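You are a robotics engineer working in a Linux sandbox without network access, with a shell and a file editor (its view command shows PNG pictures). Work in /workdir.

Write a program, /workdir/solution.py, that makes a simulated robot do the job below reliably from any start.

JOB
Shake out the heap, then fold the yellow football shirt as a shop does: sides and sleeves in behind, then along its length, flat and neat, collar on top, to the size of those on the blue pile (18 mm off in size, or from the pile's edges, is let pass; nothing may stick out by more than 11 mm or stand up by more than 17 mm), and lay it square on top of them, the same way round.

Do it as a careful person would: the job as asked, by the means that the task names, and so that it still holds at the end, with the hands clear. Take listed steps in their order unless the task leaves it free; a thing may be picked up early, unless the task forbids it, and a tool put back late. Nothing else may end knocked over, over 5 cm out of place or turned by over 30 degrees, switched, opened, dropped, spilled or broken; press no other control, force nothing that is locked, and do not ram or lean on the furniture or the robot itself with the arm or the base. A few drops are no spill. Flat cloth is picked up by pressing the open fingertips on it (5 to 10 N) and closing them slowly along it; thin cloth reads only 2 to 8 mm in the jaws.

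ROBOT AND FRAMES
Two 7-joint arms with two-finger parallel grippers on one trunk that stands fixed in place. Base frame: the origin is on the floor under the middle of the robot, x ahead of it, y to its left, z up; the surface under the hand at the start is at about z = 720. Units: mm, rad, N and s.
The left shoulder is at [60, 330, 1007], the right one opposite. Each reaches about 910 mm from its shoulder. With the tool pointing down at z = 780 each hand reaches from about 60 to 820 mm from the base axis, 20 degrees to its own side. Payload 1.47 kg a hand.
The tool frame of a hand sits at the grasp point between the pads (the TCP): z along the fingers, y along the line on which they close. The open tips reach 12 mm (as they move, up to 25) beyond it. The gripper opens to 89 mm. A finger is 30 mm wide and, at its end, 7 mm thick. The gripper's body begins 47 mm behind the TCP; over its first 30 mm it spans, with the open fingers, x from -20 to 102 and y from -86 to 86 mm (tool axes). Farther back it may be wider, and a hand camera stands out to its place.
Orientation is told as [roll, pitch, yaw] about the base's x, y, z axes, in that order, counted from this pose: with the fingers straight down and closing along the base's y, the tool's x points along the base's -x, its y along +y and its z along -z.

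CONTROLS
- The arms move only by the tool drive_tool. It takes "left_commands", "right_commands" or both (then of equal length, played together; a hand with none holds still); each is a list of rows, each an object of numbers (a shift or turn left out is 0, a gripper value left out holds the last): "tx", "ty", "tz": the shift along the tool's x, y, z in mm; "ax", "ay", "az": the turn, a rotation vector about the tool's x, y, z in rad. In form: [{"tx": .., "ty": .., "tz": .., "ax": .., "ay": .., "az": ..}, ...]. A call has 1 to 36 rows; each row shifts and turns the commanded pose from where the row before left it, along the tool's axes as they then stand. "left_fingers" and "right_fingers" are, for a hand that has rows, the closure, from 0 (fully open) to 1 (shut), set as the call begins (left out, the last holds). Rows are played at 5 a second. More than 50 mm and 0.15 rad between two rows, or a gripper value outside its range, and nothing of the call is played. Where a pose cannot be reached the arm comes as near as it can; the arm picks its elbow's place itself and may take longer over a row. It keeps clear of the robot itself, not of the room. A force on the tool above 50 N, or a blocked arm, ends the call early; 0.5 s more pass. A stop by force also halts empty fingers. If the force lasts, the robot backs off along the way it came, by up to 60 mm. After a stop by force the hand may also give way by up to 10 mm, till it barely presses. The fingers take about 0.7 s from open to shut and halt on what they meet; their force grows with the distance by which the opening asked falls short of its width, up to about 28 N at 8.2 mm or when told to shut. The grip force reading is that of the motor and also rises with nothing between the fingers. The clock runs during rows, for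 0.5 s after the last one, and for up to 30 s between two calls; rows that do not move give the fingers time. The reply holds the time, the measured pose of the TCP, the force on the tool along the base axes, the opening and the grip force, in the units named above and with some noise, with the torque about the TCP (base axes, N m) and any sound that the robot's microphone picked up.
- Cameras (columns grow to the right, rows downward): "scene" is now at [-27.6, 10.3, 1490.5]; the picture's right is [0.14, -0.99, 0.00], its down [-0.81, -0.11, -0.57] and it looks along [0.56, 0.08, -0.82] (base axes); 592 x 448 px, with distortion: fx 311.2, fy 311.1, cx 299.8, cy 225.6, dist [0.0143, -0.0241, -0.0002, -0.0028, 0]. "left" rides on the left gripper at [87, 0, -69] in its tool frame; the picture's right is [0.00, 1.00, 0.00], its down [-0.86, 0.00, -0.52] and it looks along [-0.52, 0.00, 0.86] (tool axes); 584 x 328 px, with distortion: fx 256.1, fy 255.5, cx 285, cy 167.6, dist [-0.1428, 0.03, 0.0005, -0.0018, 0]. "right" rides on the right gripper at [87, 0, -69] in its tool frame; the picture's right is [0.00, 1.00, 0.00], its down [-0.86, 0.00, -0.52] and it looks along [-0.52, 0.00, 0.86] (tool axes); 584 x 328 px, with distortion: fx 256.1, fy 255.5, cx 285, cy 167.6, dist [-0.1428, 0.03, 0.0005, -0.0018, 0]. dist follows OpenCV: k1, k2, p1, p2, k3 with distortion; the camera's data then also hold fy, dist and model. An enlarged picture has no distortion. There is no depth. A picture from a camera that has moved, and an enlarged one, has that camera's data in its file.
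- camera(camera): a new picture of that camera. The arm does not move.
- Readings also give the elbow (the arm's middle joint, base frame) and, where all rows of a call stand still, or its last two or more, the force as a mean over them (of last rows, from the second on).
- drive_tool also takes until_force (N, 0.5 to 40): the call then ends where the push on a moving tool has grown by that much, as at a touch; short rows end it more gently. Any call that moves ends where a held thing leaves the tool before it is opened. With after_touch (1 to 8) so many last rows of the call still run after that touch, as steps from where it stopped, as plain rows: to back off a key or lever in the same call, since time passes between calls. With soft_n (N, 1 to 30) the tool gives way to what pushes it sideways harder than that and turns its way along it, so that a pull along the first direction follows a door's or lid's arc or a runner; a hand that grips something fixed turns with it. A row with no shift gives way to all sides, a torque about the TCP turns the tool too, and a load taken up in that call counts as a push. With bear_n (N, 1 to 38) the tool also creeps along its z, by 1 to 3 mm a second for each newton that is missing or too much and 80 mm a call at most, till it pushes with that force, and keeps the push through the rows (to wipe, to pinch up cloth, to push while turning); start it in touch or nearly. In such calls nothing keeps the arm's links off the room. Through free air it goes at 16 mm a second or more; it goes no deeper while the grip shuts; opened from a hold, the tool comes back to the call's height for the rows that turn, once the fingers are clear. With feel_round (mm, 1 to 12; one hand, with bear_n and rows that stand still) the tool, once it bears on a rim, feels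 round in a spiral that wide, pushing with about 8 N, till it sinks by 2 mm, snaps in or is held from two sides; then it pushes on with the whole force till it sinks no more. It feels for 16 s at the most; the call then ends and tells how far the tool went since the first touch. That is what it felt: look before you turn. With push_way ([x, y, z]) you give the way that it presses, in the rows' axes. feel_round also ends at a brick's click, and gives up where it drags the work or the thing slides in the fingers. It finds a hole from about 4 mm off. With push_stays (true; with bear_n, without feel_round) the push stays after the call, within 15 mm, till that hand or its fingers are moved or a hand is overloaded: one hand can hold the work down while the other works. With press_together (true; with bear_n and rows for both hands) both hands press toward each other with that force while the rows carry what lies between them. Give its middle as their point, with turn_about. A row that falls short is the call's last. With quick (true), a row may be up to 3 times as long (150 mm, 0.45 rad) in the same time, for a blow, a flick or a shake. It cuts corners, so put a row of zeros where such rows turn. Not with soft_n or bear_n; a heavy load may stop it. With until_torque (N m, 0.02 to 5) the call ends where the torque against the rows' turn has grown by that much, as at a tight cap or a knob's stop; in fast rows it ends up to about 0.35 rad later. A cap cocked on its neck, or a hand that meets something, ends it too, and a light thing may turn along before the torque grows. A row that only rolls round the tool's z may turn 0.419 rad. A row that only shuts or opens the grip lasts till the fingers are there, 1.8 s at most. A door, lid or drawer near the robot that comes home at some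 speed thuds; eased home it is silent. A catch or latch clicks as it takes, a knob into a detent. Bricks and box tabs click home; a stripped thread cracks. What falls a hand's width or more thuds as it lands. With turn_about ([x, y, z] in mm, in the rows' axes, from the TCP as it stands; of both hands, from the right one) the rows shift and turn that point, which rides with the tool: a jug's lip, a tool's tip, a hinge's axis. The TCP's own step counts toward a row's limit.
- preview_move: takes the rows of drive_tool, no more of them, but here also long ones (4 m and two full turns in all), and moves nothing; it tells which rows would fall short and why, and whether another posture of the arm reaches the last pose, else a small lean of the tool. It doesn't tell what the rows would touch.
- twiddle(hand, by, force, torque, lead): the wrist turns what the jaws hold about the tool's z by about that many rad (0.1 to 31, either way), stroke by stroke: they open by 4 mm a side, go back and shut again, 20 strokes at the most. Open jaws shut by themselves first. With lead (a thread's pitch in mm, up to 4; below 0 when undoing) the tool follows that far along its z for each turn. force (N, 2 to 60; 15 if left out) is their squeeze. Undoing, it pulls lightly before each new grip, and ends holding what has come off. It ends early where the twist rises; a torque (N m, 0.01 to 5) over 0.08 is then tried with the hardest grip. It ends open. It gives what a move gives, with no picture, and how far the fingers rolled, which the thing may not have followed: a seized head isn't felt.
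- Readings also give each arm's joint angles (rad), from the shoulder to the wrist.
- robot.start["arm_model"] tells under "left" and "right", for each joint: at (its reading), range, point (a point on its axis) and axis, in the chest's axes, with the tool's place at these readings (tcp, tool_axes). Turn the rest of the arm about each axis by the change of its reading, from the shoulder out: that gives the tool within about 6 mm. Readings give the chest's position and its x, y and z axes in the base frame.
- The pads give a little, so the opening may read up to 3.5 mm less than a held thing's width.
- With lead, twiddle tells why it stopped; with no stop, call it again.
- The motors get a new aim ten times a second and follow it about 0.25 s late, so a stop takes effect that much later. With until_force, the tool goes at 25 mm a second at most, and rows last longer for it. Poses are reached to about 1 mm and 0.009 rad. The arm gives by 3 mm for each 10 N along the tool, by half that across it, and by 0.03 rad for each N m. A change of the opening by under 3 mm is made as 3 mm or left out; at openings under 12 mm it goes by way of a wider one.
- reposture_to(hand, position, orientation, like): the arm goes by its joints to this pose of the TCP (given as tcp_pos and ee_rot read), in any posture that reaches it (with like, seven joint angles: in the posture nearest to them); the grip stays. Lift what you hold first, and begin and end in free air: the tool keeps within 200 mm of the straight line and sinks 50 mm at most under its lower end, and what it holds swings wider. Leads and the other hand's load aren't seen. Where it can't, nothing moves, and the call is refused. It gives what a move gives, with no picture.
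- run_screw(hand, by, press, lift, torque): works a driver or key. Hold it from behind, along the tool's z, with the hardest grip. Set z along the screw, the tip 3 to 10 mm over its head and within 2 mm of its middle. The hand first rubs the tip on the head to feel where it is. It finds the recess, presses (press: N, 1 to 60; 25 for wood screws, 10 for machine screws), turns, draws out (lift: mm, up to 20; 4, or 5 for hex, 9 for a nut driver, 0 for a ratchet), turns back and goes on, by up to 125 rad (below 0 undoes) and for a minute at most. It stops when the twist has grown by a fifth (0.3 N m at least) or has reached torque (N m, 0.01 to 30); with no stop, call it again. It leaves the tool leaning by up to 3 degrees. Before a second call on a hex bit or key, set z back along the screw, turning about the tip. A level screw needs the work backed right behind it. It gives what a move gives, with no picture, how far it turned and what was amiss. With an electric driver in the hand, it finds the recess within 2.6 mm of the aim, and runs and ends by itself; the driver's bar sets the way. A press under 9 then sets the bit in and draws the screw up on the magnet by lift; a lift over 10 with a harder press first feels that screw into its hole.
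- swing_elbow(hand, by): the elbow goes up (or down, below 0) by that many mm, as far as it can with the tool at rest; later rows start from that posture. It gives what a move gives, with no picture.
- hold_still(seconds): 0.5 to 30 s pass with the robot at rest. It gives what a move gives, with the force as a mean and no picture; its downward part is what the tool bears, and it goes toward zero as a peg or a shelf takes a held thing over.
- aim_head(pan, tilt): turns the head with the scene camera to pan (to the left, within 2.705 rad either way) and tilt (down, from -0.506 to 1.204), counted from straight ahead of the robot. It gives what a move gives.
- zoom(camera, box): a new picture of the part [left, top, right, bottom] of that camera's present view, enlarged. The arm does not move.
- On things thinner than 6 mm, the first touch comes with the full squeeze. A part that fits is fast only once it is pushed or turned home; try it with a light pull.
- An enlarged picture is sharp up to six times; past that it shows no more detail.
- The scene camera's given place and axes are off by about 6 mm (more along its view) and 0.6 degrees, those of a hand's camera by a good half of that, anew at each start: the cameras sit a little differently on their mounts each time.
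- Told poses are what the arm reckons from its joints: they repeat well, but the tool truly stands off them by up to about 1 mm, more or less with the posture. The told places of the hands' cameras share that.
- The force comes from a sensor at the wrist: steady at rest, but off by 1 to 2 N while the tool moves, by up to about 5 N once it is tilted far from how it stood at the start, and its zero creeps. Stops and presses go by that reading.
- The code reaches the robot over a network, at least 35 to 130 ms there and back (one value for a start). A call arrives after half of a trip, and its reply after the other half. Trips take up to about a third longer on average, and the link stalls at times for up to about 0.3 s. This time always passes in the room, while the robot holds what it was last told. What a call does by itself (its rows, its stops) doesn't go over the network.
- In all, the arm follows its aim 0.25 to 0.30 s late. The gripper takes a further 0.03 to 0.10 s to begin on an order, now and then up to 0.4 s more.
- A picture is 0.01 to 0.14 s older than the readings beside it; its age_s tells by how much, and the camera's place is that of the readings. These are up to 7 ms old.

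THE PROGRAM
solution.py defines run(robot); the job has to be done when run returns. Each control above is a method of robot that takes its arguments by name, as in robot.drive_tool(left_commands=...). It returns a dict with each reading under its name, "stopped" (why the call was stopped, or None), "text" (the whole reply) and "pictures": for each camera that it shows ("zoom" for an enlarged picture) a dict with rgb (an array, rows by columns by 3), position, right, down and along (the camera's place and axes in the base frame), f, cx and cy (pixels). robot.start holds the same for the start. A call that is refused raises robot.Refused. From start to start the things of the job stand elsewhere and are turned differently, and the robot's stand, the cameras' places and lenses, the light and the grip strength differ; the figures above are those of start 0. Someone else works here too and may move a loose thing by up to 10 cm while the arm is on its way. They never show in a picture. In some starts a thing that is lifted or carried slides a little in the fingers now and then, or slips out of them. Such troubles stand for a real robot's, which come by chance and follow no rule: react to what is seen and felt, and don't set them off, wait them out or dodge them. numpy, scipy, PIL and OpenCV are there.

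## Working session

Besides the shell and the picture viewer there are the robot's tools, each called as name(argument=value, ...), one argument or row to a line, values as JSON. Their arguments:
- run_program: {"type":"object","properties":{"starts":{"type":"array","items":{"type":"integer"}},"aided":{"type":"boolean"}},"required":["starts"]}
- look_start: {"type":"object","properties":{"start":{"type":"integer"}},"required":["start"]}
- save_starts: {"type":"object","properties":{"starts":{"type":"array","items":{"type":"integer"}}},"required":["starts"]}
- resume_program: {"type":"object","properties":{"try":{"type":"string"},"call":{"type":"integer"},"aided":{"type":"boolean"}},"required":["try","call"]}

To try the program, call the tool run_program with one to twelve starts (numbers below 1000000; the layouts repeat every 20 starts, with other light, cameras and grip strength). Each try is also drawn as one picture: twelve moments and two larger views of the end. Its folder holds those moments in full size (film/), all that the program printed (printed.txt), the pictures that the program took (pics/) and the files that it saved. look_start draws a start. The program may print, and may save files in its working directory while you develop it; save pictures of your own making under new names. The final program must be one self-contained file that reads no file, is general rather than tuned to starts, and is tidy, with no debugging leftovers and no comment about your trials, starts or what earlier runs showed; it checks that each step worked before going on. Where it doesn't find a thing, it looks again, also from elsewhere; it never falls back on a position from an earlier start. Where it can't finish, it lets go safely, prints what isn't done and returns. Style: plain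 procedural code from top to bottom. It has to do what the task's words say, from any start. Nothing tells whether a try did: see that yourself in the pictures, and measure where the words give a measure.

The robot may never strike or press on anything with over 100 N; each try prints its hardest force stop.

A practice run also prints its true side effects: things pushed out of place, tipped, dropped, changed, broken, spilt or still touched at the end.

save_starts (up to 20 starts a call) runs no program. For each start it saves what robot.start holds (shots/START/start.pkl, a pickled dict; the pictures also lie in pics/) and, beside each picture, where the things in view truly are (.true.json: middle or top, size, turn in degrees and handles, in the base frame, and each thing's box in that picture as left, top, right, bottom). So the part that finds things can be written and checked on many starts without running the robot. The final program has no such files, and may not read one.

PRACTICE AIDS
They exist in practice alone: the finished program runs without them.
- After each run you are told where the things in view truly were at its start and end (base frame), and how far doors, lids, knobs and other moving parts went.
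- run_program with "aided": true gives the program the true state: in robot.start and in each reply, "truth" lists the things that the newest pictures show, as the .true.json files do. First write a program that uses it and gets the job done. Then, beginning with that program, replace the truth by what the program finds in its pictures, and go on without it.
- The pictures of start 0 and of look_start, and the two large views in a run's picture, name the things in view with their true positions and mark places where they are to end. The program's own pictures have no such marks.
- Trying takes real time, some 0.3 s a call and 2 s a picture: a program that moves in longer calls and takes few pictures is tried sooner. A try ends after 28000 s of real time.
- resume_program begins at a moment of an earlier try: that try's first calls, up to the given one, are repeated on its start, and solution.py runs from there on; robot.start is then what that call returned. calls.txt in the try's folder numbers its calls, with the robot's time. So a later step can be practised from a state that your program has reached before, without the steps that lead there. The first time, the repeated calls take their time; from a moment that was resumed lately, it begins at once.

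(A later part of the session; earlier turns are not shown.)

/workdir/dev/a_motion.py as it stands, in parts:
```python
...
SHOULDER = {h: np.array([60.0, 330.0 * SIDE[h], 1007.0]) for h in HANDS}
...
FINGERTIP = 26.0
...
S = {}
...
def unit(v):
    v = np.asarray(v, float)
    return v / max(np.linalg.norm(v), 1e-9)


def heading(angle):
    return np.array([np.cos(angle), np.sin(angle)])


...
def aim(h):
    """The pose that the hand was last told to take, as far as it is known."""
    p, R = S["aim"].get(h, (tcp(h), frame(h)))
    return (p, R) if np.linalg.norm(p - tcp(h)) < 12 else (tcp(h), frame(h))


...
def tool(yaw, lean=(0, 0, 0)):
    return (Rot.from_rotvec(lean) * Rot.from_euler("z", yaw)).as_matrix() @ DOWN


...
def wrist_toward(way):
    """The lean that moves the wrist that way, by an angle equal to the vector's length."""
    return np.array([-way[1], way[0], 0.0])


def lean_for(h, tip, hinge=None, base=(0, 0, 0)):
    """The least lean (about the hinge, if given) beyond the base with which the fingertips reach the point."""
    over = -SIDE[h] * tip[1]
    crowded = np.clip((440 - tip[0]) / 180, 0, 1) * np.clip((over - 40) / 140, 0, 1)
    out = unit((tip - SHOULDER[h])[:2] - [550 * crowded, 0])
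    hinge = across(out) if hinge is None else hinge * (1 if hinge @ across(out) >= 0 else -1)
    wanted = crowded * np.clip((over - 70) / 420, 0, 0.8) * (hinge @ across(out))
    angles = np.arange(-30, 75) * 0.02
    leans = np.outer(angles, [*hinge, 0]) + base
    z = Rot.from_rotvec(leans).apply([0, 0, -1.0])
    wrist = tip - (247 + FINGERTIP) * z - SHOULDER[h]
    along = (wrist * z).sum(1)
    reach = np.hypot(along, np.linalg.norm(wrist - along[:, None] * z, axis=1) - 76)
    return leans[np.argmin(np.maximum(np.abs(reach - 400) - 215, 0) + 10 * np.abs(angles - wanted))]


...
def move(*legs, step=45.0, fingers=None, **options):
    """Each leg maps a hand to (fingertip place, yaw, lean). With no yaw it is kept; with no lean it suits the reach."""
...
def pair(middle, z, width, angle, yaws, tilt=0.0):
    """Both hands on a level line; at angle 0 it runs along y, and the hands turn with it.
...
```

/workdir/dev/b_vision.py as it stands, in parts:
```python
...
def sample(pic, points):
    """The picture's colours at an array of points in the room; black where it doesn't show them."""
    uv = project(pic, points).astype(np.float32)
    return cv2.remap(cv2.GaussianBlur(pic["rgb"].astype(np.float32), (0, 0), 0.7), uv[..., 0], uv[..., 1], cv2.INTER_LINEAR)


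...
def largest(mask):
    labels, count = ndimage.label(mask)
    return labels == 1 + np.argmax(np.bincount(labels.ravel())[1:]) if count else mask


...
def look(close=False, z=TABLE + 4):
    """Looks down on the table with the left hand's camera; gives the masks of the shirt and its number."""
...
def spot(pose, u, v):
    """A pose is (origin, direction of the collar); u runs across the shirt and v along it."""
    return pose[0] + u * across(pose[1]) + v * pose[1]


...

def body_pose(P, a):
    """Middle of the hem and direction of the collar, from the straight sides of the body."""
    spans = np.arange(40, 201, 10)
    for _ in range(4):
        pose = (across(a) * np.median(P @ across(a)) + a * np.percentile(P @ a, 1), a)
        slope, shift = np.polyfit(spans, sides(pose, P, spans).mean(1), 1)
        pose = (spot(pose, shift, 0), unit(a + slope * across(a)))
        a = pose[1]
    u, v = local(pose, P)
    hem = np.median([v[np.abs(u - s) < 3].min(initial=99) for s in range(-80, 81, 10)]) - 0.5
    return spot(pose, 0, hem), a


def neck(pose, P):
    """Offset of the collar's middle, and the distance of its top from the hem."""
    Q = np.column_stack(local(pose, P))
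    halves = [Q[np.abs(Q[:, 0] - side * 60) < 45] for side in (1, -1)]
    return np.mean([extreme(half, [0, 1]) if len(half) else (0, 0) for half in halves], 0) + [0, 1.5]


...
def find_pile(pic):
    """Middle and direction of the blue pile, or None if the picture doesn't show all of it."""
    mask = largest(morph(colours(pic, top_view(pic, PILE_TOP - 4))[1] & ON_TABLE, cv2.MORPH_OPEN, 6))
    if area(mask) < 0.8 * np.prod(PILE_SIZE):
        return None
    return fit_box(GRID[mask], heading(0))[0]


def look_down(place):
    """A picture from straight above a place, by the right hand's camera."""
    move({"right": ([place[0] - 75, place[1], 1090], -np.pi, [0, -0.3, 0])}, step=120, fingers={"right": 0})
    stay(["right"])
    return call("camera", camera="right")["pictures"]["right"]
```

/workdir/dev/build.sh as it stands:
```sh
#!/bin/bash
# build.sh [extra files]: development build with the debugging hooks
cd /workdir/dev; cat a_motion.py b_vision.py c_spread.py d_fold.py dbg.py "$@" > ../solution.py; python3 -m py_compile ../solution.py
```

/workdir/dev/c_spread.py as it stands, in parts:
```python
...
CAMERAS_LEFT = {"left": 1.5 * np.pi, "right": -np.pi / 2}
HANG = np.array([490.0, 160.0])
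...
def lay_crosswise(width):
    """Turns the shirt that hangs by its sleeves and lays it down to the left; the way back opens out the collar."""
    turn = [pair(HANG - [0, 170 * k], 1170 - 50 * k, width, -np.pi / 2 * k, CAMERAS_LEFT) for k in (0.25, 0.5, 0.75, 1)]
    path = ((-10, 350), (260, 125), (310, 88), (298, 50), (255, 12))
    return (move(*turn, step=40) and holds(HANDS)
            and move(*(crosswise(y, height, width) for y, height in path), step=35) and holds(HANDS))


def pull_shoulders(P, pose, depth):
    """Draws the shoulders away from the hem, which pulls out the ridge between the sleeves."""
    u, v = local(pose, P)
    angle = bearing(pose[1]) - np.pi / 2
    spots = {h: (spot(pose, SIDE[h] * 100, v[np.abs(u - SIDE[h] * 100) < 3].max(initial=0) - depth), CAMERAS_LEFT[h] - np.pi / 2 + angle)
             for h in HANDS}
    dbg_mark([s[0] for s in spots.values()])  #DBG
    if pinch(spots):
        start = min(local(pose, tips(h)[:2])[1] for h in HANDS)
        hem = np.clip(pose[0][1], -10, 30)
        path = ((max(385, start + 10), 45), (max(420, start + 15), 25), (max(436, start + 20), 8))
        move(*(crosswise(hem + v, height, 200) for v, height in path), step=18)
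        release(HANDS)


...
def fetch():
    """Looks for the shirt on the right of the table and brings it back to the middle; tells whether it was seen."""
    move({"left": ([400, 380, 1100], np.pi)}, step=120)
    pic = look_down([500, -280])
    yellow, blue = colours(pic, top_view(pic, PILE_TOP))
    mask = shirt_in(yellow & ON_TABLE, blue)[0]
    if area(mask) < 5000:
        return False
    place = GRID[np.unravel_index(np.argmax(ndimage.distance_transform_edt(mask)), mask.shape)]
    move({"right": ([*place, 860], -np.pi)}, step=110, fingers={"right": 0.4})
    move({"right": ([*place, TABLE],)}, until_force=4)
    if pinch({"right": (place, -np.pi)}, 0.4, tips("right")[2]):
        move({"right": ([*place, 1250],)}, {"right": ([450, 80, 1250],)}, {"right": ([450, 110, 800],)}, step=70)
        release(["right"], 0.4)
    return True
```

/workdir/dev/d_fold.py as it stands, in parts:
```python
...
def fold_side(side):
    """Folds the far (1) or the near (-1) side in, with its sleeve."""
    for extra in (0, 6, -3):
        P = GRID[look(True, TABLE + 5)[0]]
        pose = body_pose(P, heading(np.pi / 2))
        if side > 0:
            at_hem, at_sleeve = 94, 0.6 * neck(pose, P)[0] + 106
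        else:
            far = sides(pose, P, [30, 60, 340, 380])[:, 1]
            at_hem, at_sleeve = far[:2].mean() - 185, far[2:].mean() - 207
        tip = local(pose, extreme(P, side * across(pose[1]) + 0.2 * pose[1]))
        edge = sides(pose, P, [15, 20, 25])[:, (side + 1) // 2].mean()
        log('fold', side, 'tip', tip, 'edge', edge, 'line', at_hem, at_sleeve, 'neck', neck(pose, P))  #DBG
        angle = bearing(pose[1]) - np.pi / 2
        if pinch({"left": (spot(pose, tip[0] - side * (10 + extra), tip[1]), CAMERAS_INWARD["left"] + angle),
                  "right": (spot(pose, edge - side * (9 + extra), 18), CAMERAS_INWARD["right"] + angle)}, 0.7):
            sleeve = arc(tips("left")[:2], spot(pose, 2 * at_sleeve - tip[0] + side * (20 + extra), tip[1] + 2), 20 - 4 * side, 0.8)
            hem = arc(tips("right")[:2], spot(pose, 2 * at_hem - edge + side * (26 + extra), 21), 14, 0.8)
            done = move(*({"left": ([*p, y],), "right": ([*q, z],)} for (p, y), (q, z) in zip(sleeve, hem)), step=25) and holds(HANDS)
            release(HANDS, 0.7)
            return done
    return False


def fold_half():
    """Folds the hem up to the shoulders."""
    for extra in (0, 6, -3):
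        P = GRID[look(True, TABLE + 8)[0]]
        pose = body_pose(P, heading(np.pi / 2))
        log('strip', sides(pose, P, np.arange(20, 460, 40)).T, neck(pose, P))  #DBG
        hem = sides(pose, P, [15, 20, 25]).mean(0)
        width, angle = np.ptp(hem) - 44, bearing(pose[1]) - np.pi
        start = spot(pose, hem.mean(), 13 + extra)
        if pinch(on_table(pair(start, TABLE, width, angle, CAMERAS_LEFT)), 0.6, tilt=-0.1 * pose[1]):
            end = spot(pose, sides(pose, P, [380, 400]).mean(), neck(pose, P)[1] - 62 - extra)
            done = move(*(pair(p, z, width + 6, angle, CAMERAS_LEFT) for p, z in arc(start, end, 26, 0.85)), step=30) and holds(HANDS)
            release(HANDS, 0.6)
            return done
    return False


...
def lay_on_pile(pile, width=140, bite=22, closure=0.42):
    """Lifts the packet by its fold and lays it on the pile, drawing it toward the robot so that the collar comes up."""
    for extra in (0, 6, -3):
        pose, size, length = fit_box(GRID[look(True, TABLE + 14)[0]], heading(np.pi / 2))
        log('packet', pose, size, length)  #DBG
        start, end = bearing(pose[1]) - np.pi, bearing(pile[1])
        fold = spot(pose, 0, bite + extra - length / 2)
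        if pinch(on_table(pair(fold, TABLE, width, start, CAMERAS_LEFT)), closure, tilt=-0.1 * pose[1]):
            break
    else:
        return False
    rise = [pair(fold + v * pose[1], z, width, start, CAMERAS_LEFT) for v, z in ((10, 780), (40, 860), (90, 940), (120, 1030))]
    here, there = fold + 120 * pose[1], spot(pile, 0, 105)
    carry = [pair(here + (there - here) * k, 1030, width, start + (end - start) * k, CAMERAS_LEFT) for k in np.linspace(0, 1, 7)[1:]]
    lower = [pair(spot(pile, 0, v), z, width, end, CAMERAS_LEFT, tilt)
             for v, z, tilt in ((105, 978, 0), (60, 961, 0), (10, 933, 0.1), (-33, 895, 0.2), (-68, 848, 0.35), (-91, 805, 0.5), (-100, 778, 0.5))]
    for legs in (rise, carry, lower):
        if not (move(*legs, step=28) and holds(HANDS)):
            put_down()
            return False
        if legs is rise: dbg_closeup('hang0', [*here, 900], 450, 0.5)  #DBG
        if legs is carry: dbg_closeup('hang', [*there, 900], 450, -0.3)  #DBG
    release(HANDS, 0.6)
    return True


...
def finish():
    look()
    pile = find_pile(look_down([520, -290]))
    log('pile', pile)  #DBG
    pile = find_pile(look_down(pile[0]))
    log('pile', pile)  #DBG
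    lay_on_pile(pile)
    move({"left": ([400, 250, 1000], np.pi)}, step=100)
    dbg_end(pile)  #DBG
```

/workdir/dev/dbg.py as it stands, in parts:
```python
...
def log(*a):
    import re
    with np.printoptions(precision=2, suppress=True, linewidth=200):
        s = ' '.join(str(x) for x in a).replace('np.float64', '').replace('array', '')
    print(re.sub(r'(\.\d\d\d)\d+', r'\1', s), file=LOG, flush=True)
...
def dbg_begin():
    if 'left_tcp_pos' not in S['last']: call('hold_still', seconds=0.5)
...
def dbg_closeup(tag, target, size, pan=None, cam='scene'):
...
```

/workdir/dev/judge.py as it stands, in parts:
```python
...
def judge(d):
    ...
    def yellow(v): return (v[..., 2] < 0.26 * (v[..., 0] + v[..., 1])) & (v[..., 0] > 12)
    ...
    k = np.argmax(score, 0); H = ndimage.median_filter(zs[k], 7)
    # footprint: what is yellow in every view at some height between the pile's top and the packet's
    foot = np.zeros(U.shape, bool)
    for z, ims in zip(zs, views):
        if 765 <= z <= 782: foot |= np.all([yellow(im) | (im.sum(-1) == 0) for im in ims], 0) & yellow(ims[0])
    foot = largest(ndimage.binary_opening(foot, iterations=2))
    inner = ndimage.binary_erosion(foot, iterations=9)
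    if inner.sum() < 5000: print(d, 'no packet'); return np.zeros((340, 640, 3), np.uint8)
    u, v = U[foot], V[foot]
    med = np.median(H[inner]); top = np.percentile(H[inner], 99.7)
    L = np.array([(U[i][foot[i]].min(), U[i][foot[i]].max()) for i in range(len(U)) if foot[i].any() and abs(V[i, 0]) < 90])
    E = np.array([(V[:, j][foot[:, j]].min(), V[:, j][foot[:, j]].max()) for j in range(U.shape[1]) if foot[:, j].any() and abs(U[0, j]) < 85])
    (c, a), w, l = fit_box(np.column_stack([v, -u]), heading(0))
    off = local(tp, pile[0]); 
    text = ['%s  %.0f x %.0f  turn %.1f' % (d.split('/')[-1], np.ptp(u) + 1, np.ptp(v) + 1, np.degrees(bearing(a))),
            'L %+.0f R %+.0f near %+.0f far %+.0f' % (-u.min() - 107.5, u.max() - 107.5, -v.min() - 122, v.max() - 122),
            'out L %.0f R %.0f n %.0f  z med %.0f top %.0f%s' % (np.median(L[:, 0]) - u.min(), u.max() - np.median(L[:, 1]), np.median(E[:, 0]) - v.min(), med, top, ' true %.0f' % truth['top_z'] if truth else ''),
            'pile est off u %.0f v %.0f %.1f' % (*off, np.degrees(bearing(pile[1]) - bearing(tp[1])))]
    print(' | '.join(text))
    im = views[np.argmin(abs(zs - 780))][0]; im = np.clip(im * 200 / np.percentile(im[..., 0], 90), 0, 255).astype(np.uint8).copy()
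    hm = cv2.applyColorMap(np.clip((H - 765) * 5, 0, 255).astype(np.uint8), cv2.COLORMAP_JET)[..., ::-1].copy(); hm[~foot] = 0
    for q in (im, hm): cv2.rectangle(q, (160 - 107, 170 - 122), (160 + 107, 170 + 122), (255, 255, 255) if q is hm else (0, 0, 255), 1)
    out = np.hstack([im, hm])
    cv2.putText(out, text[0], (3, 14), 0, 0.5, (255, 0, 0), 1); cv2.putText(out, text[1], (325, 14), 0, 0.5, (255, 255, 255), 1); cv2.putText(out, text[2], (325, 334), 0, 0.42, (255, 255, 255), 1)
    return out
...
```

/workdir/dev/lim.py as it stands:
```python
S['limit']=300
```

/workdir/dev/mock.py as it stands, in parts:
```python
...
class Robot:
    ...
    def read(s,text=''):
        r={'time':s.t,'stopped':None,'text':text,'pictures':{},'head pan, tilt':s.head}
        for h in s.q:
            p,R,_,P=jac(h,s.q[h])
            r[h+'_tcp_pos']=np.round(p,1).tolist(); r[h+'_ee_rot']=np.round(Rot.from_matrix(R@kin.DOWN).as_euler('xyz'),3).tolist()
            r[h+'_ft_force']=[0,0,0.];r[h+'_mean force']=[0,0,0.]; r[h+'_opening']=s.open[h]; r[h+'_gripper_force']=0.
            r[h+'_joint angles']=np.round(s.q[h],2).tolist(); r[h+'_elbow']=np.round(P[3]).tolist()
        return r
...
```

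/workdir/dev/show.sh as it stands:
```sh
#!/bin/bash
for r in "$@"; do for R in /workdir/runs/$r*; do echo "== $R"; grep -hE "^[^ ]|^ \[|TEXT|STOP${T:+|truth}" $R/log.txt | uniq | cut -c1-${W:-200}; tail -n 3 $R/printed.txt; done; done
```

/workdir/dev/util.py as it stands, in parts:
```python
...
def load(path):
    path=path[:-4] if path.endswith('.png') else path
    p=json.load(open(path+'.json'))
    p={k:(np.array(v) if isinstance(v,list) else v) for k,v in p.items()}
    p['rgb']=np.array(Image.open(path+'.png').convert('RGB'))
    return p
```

View /tmp/s.png

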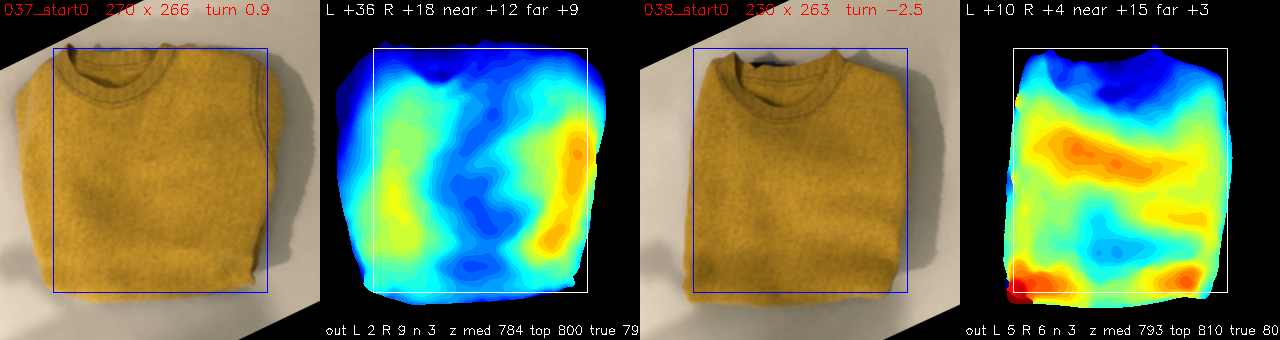

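```bash
cd /workdir/dev; python3 - <<'EOF'
s=open('judge.py').read()
s=s.replace("""    u, v = U[foot], V[foot]
""","""    core = ndimage.binary_erosion(foot, iterations=14)
    idx = ndimage.distance_transform_edt(~core, return_distances=False, return_indices=True)
    He = np.maximum(cv2.GaussianBlur(H[tuple(idx)], (0, 0), 6) - 10, 763)
    ims = [sample(p, np.dstack([XY, He])) for p in pics]
    foot = largest(ndimage.binary_opening(np.all([yellow(im) | (im.sum(-1) == 0) for im in ims], 0) & yellow(ims[0]), iterations=2))
    inner = ndimage.binary_erosion(foot, iterations=7)
    u, v = U[foot], V[foot]
""").replace("im = views[np.argmin(abs(zs - 780))][0]","im = ims[0]")
open('judge.py','w').write(s)
EOF
python3 judge.py 038; python3 - <<'EOF'
import json,glob,numpy as np
out=[]
for k in range(20):
    f=glob.glob(f'/workdir/shots/{k}/pics/*scene.true.json')[0]
    t=[x for x in json.load(open(f))['things'] if 'blue' in x['name']]
    t=max(t,key=lambda x:x['centre'][2]); out.append((int(t['centre'][0]),int(t['centre'][1]),int(t['yaw']+90)))
print(out)
EOF
grep -E "^   +r " ../runs/037_start0/log.txt | sed 's/.* e \[//; s/\]//' | awk -F, '{print $2}' | sort -n | head -3; grep -nE "zoom" ../runs/038_start0/calls.txt | tail -12
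```

```text
038_start0  225 x 261  turn -3.5 | L +6 R +2 near +12 far +4 | out L 5 R 5 n 5  z med 792 top 806 true 805 | pile est off u 0 v 0 -0.0
[(477, -218, -25), (509, -215, -3), (458, -218, -9), (458, -282, -28), (462, -209, 25), (530, -375, 2), (490, -333, -17), (478, -322, -17), (549, -232, 10), (602, -393, 4), (485, -308, 7), (471, -205, 16), (566, -215, 1), (560, -340, -15), (484, -279, 26), (446, -213, -1), (474, -233, 11), (436, -213, 25), (454, -230, -5), (548, -313, -5)]
 -341.9
 -327.9
 -325.9
78:78 151.2 s zoom
90:90 177.7 s zoom
95:95 184.2 s zoom
106:106 204.0 s zoom
117:117 225.8 s zoom
129:129 247.9 s zoom
138:138 262.2 s zoom
142:142 271.8 s zoom
151:151 283.9 s zoom
155:155 286.1 s zoom
159:159 288.4 s zoom
163:163 292.2 s zoom
```

```bash
cd /workdir/dev; cat > e39.py <<'EOF'

def run(robot):
    S.update(robot=robot, last=robot.start, aim={})
    dbg_begin()
    import re
    global play
    move(pair(np.array([490, 200]), 1030, 140, -1.2, CAMERAS_LEFT), pair(np.array([490, 0]), 1030, 140, -0.6, CAMERAS_LEFT), step=60)
    def play(paths, fingers=None, **o):
        args = {}
        for h, path in paths.items():
            p, R = aim(h); args[h + '_commands'] = []
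            for q, Q in path:
                row = (*(R.T @ (q - p)), *Rot.from_matrix(R.T @ Q).as_rotvec())
                args[h + '_commands'].append(dict(zip(("tx", "ty", "tz", "ax", "ay", "az"), map(float, row)))); p, R = q, Q
        return robot.preview_move(**args)['text'], len(path)
    def rows(legs):
        paths = {h: [] for h in legs[0]}
        for leg in legs:
            for h, (p, yaw, lean) in leg.items():
                R = tool(yaw, lean); paths[h].append((np.array(p) - FINGERTIP * R[:, 2], R))
        return play(paths)[0]
    out = unit([1, -1.])
    for z in (978, 880):
      for lean in (0.5, 0.7, 0.9, 1.1, 1.3):
        L = wrist_toward(-lean * out)
        legs = [{'left': ([*(SHOULDER['left'][:2] + d * out), z], 1.5 * np.pi, L), 'right': ([*(SHOULDER['left'][:2] + d * out - [0, 140]), z], -np.pi / 2, wrist_toward([0, -0.1]))} for d in [700, 750] + list(range(790, 950, 5))]
        t = rows(legs); m = re.search(r'row (\d+)', t)
        d = 790 + 5 * (int(m.group(1)) - 4) if m else 0
        zz = tool(0, L)[:, 2]; wrist = np.array([*(d * out), z - 1007]) - 273 * zz; al = wrist @ zz
        log(z, lean, 'max', d, 'model', np.hypot(al, np.linalg.norm(wrist - al * zz) - 76), t[:60], t[t.find('('):][:90])
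    piles = [(477, -218, -25), (509, -215, -3), (458, -218, -9), (458, -282, -28), (462, -209, 25), (530, -375, 2), (490, -333, -17), (478, -322, -17), (549, -232, 10), (602, -393, 4), (485, -308, 7), (471, -205, 16), (566, -215, 1), (560, -340, -15), (484, -279, 26), (446, -213, -1), (474, -233, 11), (436, -213, 25), (454, -230, -5), (548, -313, -5), (436, -390, 28), (436, -390, -28), (600, -390, 28), (600, -205, -28)]
    for k, (x, y, a) in enumerate(piles):
        pile = (np.array([x, y], float), heading(np.radians(a))); end = np.radians(a)
        here, there = np.array([490, 0]), spot(pile, 0, 105)
        carry = [pair(here + (there - here) * k, 1030, 140, -0.6 + (end + 0.6) * k, CAMERAS_LEFT) for k in np.linspace(0, 1, 7)[1:]]
        lower = [pair(spot(pile, 0, v), z, 140, end, CAMERAS_LEFT, tilt)
             for v, z, tilt in ((105, 978, 0), (60, 961, 0), (10, 933, 0.1), (-33, 895, 0.2), (-68, 848, 0.35), (-91, 805, 0.5), (-96, 778, 0.5))]
        log(k, (x, y, a), 'lean', lower[0]['left'][2][:2], lower[-1]['left'][2][:2], lower[-1]['right'][2][:2], rows(carry + lower)[:230])
EOF
./build.sh e39.py
```

```text
(no output)
```

resume_program(
  try="037_start0",
  call=92,
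)

```text
start 0: the program ran to its end; ended at 188 s after 35 calls; force stops 0; side effects: none; picture: runs/039_start0/film.png
truly, at the start (base frame, mm): yellow football shirt middle [451.0, 50.0, 755.0], its own corners (two of the hem, then the upper outer ends) [[532.0, 45.0, 722.0], [456.0, 27.0, 721.0], [434.0, 148.0, 721.0], [512.0, -23.0, 723.0]], the middle of its top edge [360.0, 103.0, 721.0], 17% lying open; folded blue shirt middle [477.0, -218.0, 751.0], turned -115.0 degrees; folded blue shirt middle [471.0, -220.0, 730.0], turned -118.0 degrees
truly, at the end (base frame, mm): yellow football shirt middle [493.0, 268.0, 724.0], its own corners (two of the hem, then the upper outer ends) [[674.0, 21.0, 722.0], [335.0, 28.0, 722.0], [236.0, 361.0, 725.0], [748.0, 383.0, 726.0]], the middle of its top edge [486.0, 479.0, 722.0], 94% lying open; folded blue shirt middle [477.0, -218.0, 751.0], turned -115.0 degrees; folded blue shirt middle [471.0, -220.0, 730.0], turned -118.0 degrees
```

```bash
cd /workdir/dev; W=330 ./show.sh 039
```

```text
== /workdir/runs/039_start0
978 0.5 max 820 model 646.322 left hand would fall short: row 10, 11, 12, 13, 14, 15, 16,  (row 10: the arm is stretched; short by 4.0 mm and 0.0 rad; no clear posture reaches the l
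978 0.7 max 870 model 649.319 left hand would fall short: row 20, 21, 22, 23, 24, 25, 26,  (row 20: the arm is stretched; short by 7.0 mm and 0.0 rad; no clear posture reaches the l
978 0.9 max 905 model 649.004 left hand would fall short: row 27, 28, 29, 30, 31, 32, 33,  (row 27: the arm is stretched; short by 7.0 mm and 0.0 rad; no clear posture reaches the l
978 1.1 max 920 model 642.798 left hand would fall short: row 30, 31, 32, 33, 34 (row 30:  (row 30: the arm is stretched; short by 3.0 mm and 0.0 rad; no clear posture reaches the l
978 1.3 max 930 model 647.277 left hand would fall short: row 32, 33, 34 (row 32: the arm  (row 32: the arm is stretched; short by 6.0 mm and 0.0 rad; no clear posture reaches the l
880 0.5 max 840 model 646.917 left hand would fall short: row 14, 15, 16, 17, 18, 19, 20,  (row 14: the arm is stretched; short by 5.0 mm and 0.0 rad; no clear posture reaches the l
880 0.7 max 880 model 646.834 left hand would fall short: row 22, 23, 24, 25, 26, 27, 28,  (row 22: the arm is stretched; short by 5.0 mm and 0.0 rad; no clear posture reaches the l
880 0.9 max 910 model 649.127 left hand would fall short: row 28, 29, 30, 31, 32, 33, 34 ( (row 28: the arm is stretched; short by 7.0 mm and 0.0 rad; no clear posture reaches the l
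880 1.1 max 920 model 646.128 left hand would fall short: row 30, 31, 32, 33, 34 (row 30:  (row 30: the arm is stretched; short by 6.0 mm and 0.0 rad; no clear posture reaches the l
880 1.3 max 920 model 649.202 left hand would fall short: row 30, 31, 32, 33, 34 (row 30:  (row 30: the arm is stretched; short by 7.0 mm and 0.0 rad; no clear posture reaches the l
0 (477, -218, -25) lean [-0.36 -0.2 ] [-0.32 -0.4 ] [-0.17 -0.28] every row is in reach
1 (509, -215, -3) lean [-0.28 -0.18] [-0.17 -0.5 ] [ 0.08 -0.35] every row is in reach
2 (458, -218, -9) lean [-0.25 -0.11] [-0.24 -0.49] [-0.03 -0.14] every row is in reach
3 (458, -282, -28) lean [-0.49 -0.27] [-0.38 -0.4 ] [-0.17 -0.12] every row is in reach
4 (462, -209, 25) lean [-0.11 -0.05] [-0.04 -0.51] [ 0.32 -0.36] every row is in reach
5 (530, -375, 2) lean [-0.64 -0.47] [-0.13 -0.51] [ 0.14 -0.5 ] every row is in reach
6 (490, -333, -17) lean [-0.6  -0.39] [-0.3  -0.46] [ 0.01 -0.22] every row is in reach
7 (478, -322, -17) lean [-0.54 -0.33] [-0.32 -0.47] [ 0.01 -0.18] every row is in reach
8 (549, -232, 10) lean [-0.3  -0.24] [-0.04 -0.51] [ 0.21 -0.47] every row is in reach
9 (602, -393, 4) lean [-0.95 -0.83] [-0.17 -0.56] [ 0.16 -0.49] every row is in reach
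10 (485, -308, 7) lean [-0.36 -0.23] [-0.2  -0.54] [ 0.2  -0.38] every row is in reach
11 (471, -205, 16) lean [-0.12 -0.03] [-0.06 -0.53] [ 0.25 -0.31] every row is in reach
12 (566, -215, 1) lean [-0.36 -0.3 ] [-0.12 -0.5 ] [ 0.13 -0.5 ] every row is in reach
13 (560, -340, -15) lean [-0.79 -0.63] [-0.25 -0.45] [-0.01 -0.52] every row is in reach
14 (484, -279, 26) lean [-0.17 -0.11] [-0.07 -0.53] [ 0.33 -0.39] every row is in reach
15 (446, -213, -1) lean [-0.17 -0.04] [-0.19 -0.51] [ 0.05 -0.11] every row is in reach
16 (474, -233, 11) lean [-0.18 -0.08] [-0.13 -0.53] [ 0.21 -0.29] every row is in reach
17 (436, -213, 25) lean [-0.11 -0.05] [-0.1  -0.46] [ 0.32 -0.24] every row is in reach
18 (454, -230, -5) lean [-0.24 -0.1 ] [-0.23 -0.5 ] [ 0.03 -0.13] every row is in reach
19 (548, -313, -5) lean [-0.57 -0.45] [-0.17 -0.49] [ 0.08 -0.51] every row is in reach
20 (436, -390, 28) lean [-0.31 -0.2 ] [-0.35 -0.42] [ 0.35 -0.38] every row is in reach
21 (436, -390, -28) lean [-0.8  -0.43] [-0.5  -0.42] [ 0.01 -0.04] every row is in reach
22 (600, -390, 28) lean [-0.61 -0.55] [-0.29 -0.75] [ 0.35 -0.38] every row is in reach
23 (600, -205, -28) lean [-0.57 -0.52] [-0.35 -0.38] [-0.12 -0.5 ] every row is in reach
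```

```bash
cd /workdir/dev; python3 - <<'EOF'
s=open('a_motion.py').read()
s=s.replace("np.abs(reach - 400) - 215","np.abs(reach - 407) - 222")
open('a_motion.py','w').write(s)

s=open('b_vision.py').read()
s=s.replace('''def body_pose(P, a):
    """Middle of the hem and direction of the collar, from the straight sides of the body."""
    spans = np.arange(40, 201, 10)
''','''def body_pose(P, a, length=200):
    """Middle of the hem and direction of the collar, from the straight sides of the body."""
    spans = np.arange(40, length + 1, 10)
''')
open('b_vision.py','w').write(s)

s=open('c_spread.py').read()
s=s.replace("pair(HANG - [0, 170 * k], 1170 - 50 * k","pair(HANG - [0, 200 * k], 1170 - 50 * k")
s=s.replace("((-10, 350), (260, 125), (310, 88), (298, 50), (255, 12))","((-40, 350), (230, 125), (280, 88), (268, 50), (225, 12))")
s=s.replace("np.clip(pose[0][1], -10, 30)","np.clip(pose[0][1], -40, 0)")
open('c_spread.py','w').write(s)

s=open('d_fold.py').read()
s=s.replace("at_hem, at_sleeve = 94, 0.6 * neck(pose, P)[0] + 106","at_hem, at_sleeve = 94, 0.8 * neck(pose, P)[0] + 108")
s=s.replace("at_hem, at_sleeve = far[:2].mean() - 185, far[2:].mean() - 207","at_hem, at_sleeve = far[:2].mean() - 185, (far[2:].mean() - 203 + neck(pose, P)[0] - 100) / 2")
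s=s.replace("""        pose = body_pose(P, heading(np.pi / 2))
        log('strip'""","""        pose = body_pose(P, heading(np.pi / 2), 410)
        log('strip'""")
s=s.replace("neck(pose, P)[1] - 62 - extra","neck(pose, P)[1] - 36 - extra")
s=s.replace("(-91, 805, 0.5), (-100, 778, 0.5)","(-88, 805, 0.5), (-94, 778, 0.5)")
s=s.replace("        if legs is rise: dbg_closeup('hang0', [*here, 900], 450, 0.5)  #DBG\n","")
s=s.replace("""    look()
    pile = find_pile(look_down([520, -290]))""","""    move({"left": ([400, 380, 1100], np.pi)}, step=120)
    pile = find_pile(look_down([520, -290]))""")
open('d_fold.py','w').write(s)
EOF
echo "S['limit']=560" > lim.py; ./build.sh lim.py; python3 mock.py 0 ../runs/037_start0/v04.png 2>&1 | tail -3; cat ../runs/038_start0/calls.txt | tail -1
```

```text
    if r['time'] - S.setdefault('t0', r['time']) > S.get('limit', 1e9): raise RuntimeError('time')
                                                                        ^^^^^^^^^^^^^^^^^^^^^^^^^^
RuntimeError: time
163 292.2 s zoom
```

run_program(
  starts=[9,13,4,3,5,17,1,14],
  aided=true,
)

```text
start 9: the program crashed; ended at 520 s after 292 calls; force stops 0; side effects: none; picture: runs/040_start9/film.png
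truly, at the start (base frame, mm): yellow football shirt middle [469.0, 70.0, 755.0], its own corners (two of the hem, then the upper outer ends) [[388.0, 74.0, 722.0], [464.0, 93.0, 721.0], [486.0, -28.0, 721.0], [408.0, 143.0, 723.0]], the middle of its top edge [560.0, 17.0, 721.0], 17% lying open; folded blue shirt middle [602.0, -393.0, 751.0], turned -86.0 degrees
truly, at the end (base frame, mm): yellow football shirt middle [500.0, 229.0, 724.0], its own corners (two of the hem, then the upper outer ends) [[657.0, -23.0, 731.0], [317.0, -17.0, 726.0], [240.0, 347.0, 724.0], [758.0, 349.0, 722.0]], the middle of its top edge [499.0, 440.0, 722.0], 92% lying open; leaflet middle [886.0, 405.0, 853.0], turned -86.0 degrees
Traceback (most recent call last):
  File "solution.py", line 704, in run
    if shake_out() is None:
       ~~~~~~~~~^^
  File "solution.py", line 574, in shake_out
    pull_shoulders(P, pose, (15, 20, 12)[pulls])
    ~~~~~~~~~~~~~~^^^^^^^^^^^^^^^^^^^^^^^^^^^^^^
  File "solution.py", line 518, in pull_shoulders
    if pinch(spots):
       ~~~~~^^^^^^^
  File "solution.py", line 190, in pinch
    if move(above(140), above(60), step=110, fingers={h: closure for h in spots}) and move(above(9), step=26):
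       ~~~~^^^^^^^^^^^^^^^^^^^^^^^^^^^^^^^^^^^^^^^^^^^^^^^^^^^^^^^^^^^^^^^^^^^^^^
  File "solution.py", line 144, in move
    return play(paths, fingers, **({"quick": True} if quick else {}), **options)
  File "solution.py", line 115, in play
    reply = call("drive_tool", **args, **options)
  File "solution.py", line 44, in call
    dbg_call(name, args, reply)  #DBG
    ~~~~~~~~^^^^^^^^^^^^^^^^^^^
  File "solution.py", line 747, in dbg_call
    if S.get('bad', 0) > 8: raise RuntimeError('too many')
                            ^^^^^^^^^^^^^^^^^^^^^^^^^^^^^^
RuntimeError: too many

start 13: the program crashed; ended at 568 s after 311 calls; force stops 0; side effects: kit shirt is still touched; picture: runs/040_start13/film.png
truly, at the start (base frame, mm): yellow football shirt middle [469.0, 70.0, 755.0], its own corners (two of the hem, then the upper outer ends) [[388.0, 74.0, 722.0], [464.0, 93.0, 721.0], [486.0, -28.0, 721.0], [408.0, 143.0, 723.0]], the middle of its top edge [560.0, 17.0, 721.0], 17% lying open; leaflet middle [869.0, 410.0, 853.0], turned -90.0 degrees; folded blue shirt middle [560.0, -340.0, 751.0], turned -105.0 degrees
truly, at the end (base frame, mm): yellow football shirt middle [621.0, 276.0, 734.0], its own corners (two of the hem, then the upper outer ends) [[678.0, -50.0, 732.0], [554.0, 249.0, 734.0], [685.0, 520.0, 730.0], [482.0, 290.0, 726.0]], the middle of its top edge [643.0, 443.0, 722.0], 29% lying open; leaflet middle [869.0, 410.0, 853.0], turned -90.0 degrees; folded blue shirt middle [560.0, -340.0, 751.0], turned -105.0 degrees; folded blue shirt middle [556.0, -350.0, 730.0], turned -108.0 degrees; leaflet middle [869.0, -360.0, 853.0], turned -90.0 degrees
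Traceback (most recent call last):
  File "solution.py", line 704, in run
    if shake_out() is None:
       ~~~~~~~~~^^
  File "solution.py", line 584, in shake_out
    if not pinch(corner_grips(P, ends, depth)):
           ~~~~~^^^^^^^^^^^^^^^^^^^^^^^^^^^^^^
  File "solution.py", line 192, in pinch
    stay(spots, 2, {h: 1 for h in spots}, bear_n=6)
    ~~~~^^^^^^^^^^^^^^^^^^^^^^^^^^^^^^^^^^^^^^^^^^^
  File "solution.py", line 148, in stay
    return play({h: [aim(h)] * rows for h in hands}, fingers, **options)
  File "solution.py", line 115, in play
    reply = call("drive_tool", **args, **options)
  File "solution.py", line 44, in call
    dbg_call(name, args, reply)  #DBG
    ~~~~~~~~^^^^^^^^^^^^^^^^^^^
  File "solution.py", line 748, in dbg_call
    if r['time'] - S.setdefault('t0', r['time']) > S.get('limit', 1e9): raise RuntimeError('time')
                                                                        ^^^^^^^^^^^^^^^^^^^^^^^^^^
RuntimeError: time

start 4: the program crashed; ended at 564 s after 317 calls; force stops 0; side effects: kit shirt is still touched; picture: runs/040_start4/film.png
truly, at the start (base frame, mm): yellow football shirt middle [469.0, 70.0, 755.0], its own corners (two of the hem, then the upper outer ends) [[388.0, 74.0, 722.0], [464.0, 93.0, 721.0], [486.0, -28.0, 721.0], [408.0, 143.0, 723.0]], the middle of its top edge [560.0, 17.0, 721.0], 17% lying open; folded blue shirt middle [462.0, -209.0, 751.0], turned -65.0 degrees; folded blue shirt middle [464.0, -216.0, 730.0], turned -68.0 degrees
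truly, at the end (base frame, mm): yellow football shirt middle [494.0, 163.0, 1058.0], its own corners (two of the hem, then the upper outer ends) [[500.0, 321.0, 832.0], [505.0, 0.0, 819.0], [490.0, -120.0, 1167.0], [490.0, 439.0, 1173.0]], the middle of its top edge [469.0, 168.0, 1093.0], 12% lying open
Traceback (most recent call last):
  File "solution.py", line 704, in run
    if shake_out() is None:
       ~~~~~~~~~^^
  File "solution.py", line 587, in shake_out
    width, origin, misses, pulls = hang_up(), None, 0, 0
                                   ~~~~~~~^^
  File "solution.py", line 490, in hang_up
    return width if move(pair(HANG, 1170, width, 0, CAMERAS_LEFT)) and shake(HANDS) else 0
                                                                       ~~~~~^^^^^^^
  File "solution.py", line 449, in shake
    return move(down, down, up, up, down, down, up, step=100) and holds(hands)
           ~~~~^^^^^^^^^^^^^^^^^^^^^^^^^^^^^^^^^^^^^^^^^^^^^^
  File "solution.py", line 144, in move
    return play(paths, fingers, **({"quick": True} if quick else {}), **options)
  File "solution.py", line 115, in play
    reply = call("drive_tool", **args, **options)
  File "solution.py", line 44, in call
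    dbg_call(name, args, reply)  #DBG
    ~~~~~~~~^^^^^^^^^^^^^^^^^^^
  File "solution.py", line 748, in dbg_call
    if r['time'] - S.setdefault('t0', r['time']) > S.get('limit', 1e9): raise RuntimeError('time')
                                                                        ^^^^^^^^^^^^^^^^^^^^^^^^^^
RuntimeError: time

start 3: the program crashed; ended at 564 s after 310 calls; force stops 0; side effects: kit shirt is still touched; picture: runs/040_start3/film.png
truly, at the start (base frame, mm): yellow football shirt middle [469.0, 70.0, 755.0], its own corners (two of the hem, then the upper outer ends) [[388.0, 74.0, 722.0], [464.0, 93.0, 721.0], [486.0, -28.0, 721.0], [408.0, 143.0, 723.0]], the middle of its top edge [560.0, 17.0, 721.0], 17% lying open; folded blue shirt middle [458.0, -282.0, 751.0], turned -118.0 degrees; folded blue shirt middle [453.0, -283.0, 730.0], turned -121.0 degrees
truly, at the end (base frame, mm): yellow football shirt middle [491.0, 146.0, 1136.0], its own corners (two of the hem, then the upper outer ends) [[494.0, -76.0, 1167.0], [534.0, -37.0, 1059.0], [471.0, 252.0, 1026.0], [455.0, 122.0, 1046.0]], the middle of its top edge [488.0, 375.0, 1177.0], 19% lying open
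Traceback (most recent call last):
  File "solution.py", line 704, in run
    if shake_out() is None:
       ~~~~~~~~~^^
  File "solution.py", line 587, in shake_out
    width, origin, misses, pulls = hang_up(), None, 0, 0
                                   ~~~~~~~^^
  File "solution.py", line 486, in hang_up
    if not (move(pair(HANG, 1170, width, 0, CAMERAS_LEFT)) and holds(HANDS)):
            ~~~~^^^^^^^^^^^^^^^^^^^^^^^^^^^^^^^^^^^^^^^^^^
  File "solution.py", line 144, in move
    return play(paths, fingers, **({"quick": True} if quick else {}), **options)
  File "solution.py", line 115, in play
    reply = call("drive_tool", **args, **options)
  File "solution.py", line 44, in call
    dbg_call(name, args, reply)  #DBG
    ~~~~~~~~^^^^^^^^^^^^^^^^^^^
  File "solution.py", line 748, in dbg_call
    if r['time'] - S.setdefault('t0', r['time']) > S.get('limit', 1e9): raise RuntimeError('time')
                                                                        ^^^^^^^^^^^^^^^^^^^^^^^^^^
RuntimeError: time

start 5: the program ran to its end; ended at 359 s after 205 calls; force stops 0; side effects: none; picture: runs/040_start5/film.png
truly, at the start (base frame, mm): yellow football shirt middle [469.0, 70.0, 755.0], its own corners (two of the hem, then the upper outer ends) [[388.0, 74.0, 722.0], [464.0, 93.0, 721.0], [486.0, -28.0, 721.0], [408.0, 143.0, 723.0]], the middle of its top edge [560.0, 17.0, 721.0], 17% lying open; folded blue shirt middle [530.0, -375.0, 751.0], turned -88.0 degrees; folded blue shirt middle [528.0, -382.0, 730.0], turned -91.0 degrees
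truly, at the end (base frame, mm): yellow football shirt middle [468.0, 201.0, 755.0], its own corners (two of the hem, then the upper outer ends) [[450.0, 285.0, 722.0], [463.0, 138.0, 722.0], [436.0, 221.0, 736.0], [468.0, 191.0, 724.0]], the middle of its top edge [502.0, 191.0, 721.0], 16% lying open

start 17: the program ran to its end; ended at 400 s after 233 calls; force stops 0; side effects: none; picture: runs/040_start17/film.png
truly, at the start (base frame, mm): yellow football shirt middle [451.0, 50.0, 755.0], its own corners (two of the hem, then the upper outer ends) [[532.0, 45.0, 722.0], [456.0, 27.0, 721.0], [434.0, 148.0, 721.0], [512.0, -23.0, 723.0]], the middle of its top edge [360.0, 103.0, 721.0], 17% lying open; folded blue shirt middle [436.0, -213.0, 751.0], turned -65.0 degrees; folded blue shirt middle [438.0, -221.0, 730.0], turned -67.0 degrees
truly, at the end (base frame, mm): yellow football shirt middle [398.0, -230.0, 775.0], its own corners (two of the hem, then the upper outer ends) [[483.0, -143.0, 767.0], [516.0, -213.0, 766.0], [379.0, -216.0, 771.0], [438.0, -260.0, 787.0]], the middle of its top edge [510.0, -167.0, 764.0], 27% lying open

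start 1: the program crashed; ended at 566 s after 305 calls; force stops 0; side effects: none; picture: runs/040_start1/film.png
truly, at the start (base frame, mm): yellow football shirt middle [451.0, 50.0, 755.0], its own corners (two of the hem, then the upper outer ends) [[532.0, 45.0, 722.0], [456.0, 27.0, 721.0], [434.0, 148.0, 721.0], [512.0, -23.0, 723.0]], the middle of its top edge [360.0, 103.0, 721.0], 17% lying open; folded blue shirt middle [509.0, -215.0, 751.0], turned -93.0 degrees; folded blue shirt middle [506.0, -226.0, 730.0], turned -95.0 degrees
truly, at the end (base frame, mm): yellow football shirt middle [519.0, 208.0, 730.0], its own corners (two of the hem, then the upper outer ends) [[708.0, 66.0, 732.0], [381.0, 11.0, 729.0], [245.0, 225.0, 735.0], [720.0, 249.0, 722.0]], the middle of its top edge [480.0, 274.0, 744.0], 53% lying open; leaflet middle [871.0, 409.0, 853.0], turned -90.0 degrees; folded blue shirt middle [509.0, -215.0, 751.0], turned -93.0 degrees; folded blue shirt middle [506.0, -226.0, 730.0], turned -95.0 degrees
Traceback (most recent call last):
  File "solution.py", line 704, in run
    if shake_out() is None:
       ~~~~~~~~~^^
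  File "solution.py", line 584, in shake_out
    if not pinch(corner_grips(P, ends, depth)):
           ~~~~~^^^^^^^^^^^^^^^^^^^^^^^^^^^^^^
  File "solution.py", line 190, in pinch
    if move(above(140), above(60), step=110, fingers={h: closure for h in spots}) and move(above(9), step=26):
       ~~~~^^^^^^^^^^^^^^^^^^^^^^^^^^^^^^^^^^^^^^^^^^^^^^^^^^^^^^^^^^^^^^^^^^^^^^
  File "solution.py", line 144, in move
    return play(paths, fingers, **({"quick": True} if quick else {}), **options)
  File "solution.py", line 115, in play
    reply = call("drive_tool", **args, **options)
  File "solution.py", line 44, in call
    dbg_call(name, args, reply)  #DBG
    ~~~~~~~~^^^^^^^^^^^^^^^^^^^
  File "solution.py", line 748, in dbg_call
    if r['time'] - S.setdefault('t0', r['time']) > S.get('limit', 1e9): raise RuntimeError('time')
                                                                        ^^^^^^^^^^^^^^^^^^^^^^^^^^
RuntimeError: time

start 14: the program crashed; ended at 565 s after 311 calls; force stops 0; side effects: none; picture: runs/040_start14/film.png
truly, at the start (base frame, mm): yellow football shirt middle [451.0, 50.0, 755.0], its own corners (two of the hem, then the upper outer ends) [[532.0, 45.0, 722.0], [456.0, 27.0, 721.0], [434.0, 148.0, 721.0], [512.0, -23.0, 723.0]], the middle of its top edge [360.0, 103.0, 721.0], 17% lying open; folded blue shirt middle [484.0, -279.0, 751.0], turned -64.0 degrees; folded blue shirt middle [487.0, -286.0, 730.0], turned -66.0 degrees
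truly, at the end (base frame, mm): yellow football shirt middle [478.0, 234.0, 723.0], its own corners (two of the hem, then the upper outer ends) [[636.0, 4.0, 730.0], [312.0, -6.0, 722.0], [218.0, 348.0, 723.0], [732.0, 353.0, 726.0]], the middle of its top edge [473.0, 448.0, 722.0], 93% lying open; leaflet middle [885.0, 405.0, 853.0], turned -86.0 degrees; folded blue shirt middle [484.0, -279.0, 751.0], turned -64.0 degrees; folded blue shirt middle [487.0, -286.0, 730.0], turned -66.0 degrees
Traceback (most recent call last):
  File "solution.py", line 704, in run
    if shake_out() is None:
       ~~~~~~~~~^^
  File "solution.py", line 552, in shake_out
    mask, number = look(state == "crosswise")
                   ~~~~^^^^^^^^^^^^^^^^^^^^^^
  File "solution.py", line 294, in look
    move({"right": ([tips("right")[0], 100, max(tips("right")[2], 840)],)})
    ~~~~^^^^^^^^^^^^^^^^^^^^^^^^^^^^^^^^^^^^^^^^^^^^^^^^^^^^^^^^^^^^^^^^^^^
  File "solution.py", line 144, in move
    return play(paths, fingers, **({"quick": True} if quick else {}), **options)
  File "solution.py", line 115, in play
    reply = call("drive_tool", **args, **options)
  File "solution.py", line 44, in call
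    dbg_call(name, args, reply)  #DBG
    ~~~~~~~~^^^^^^^^^^^^^^^^^^^
  File "solution.py", line 748, in dbg_call
    if r['time'] - S.setdefault('t0', r['time']) > S.get('limit', 1e9): raise RuntimeError('time')
                                                                        ^^^^^^^^^^^^^^^^^^^^^^^^^^
RuntimeError: time
```

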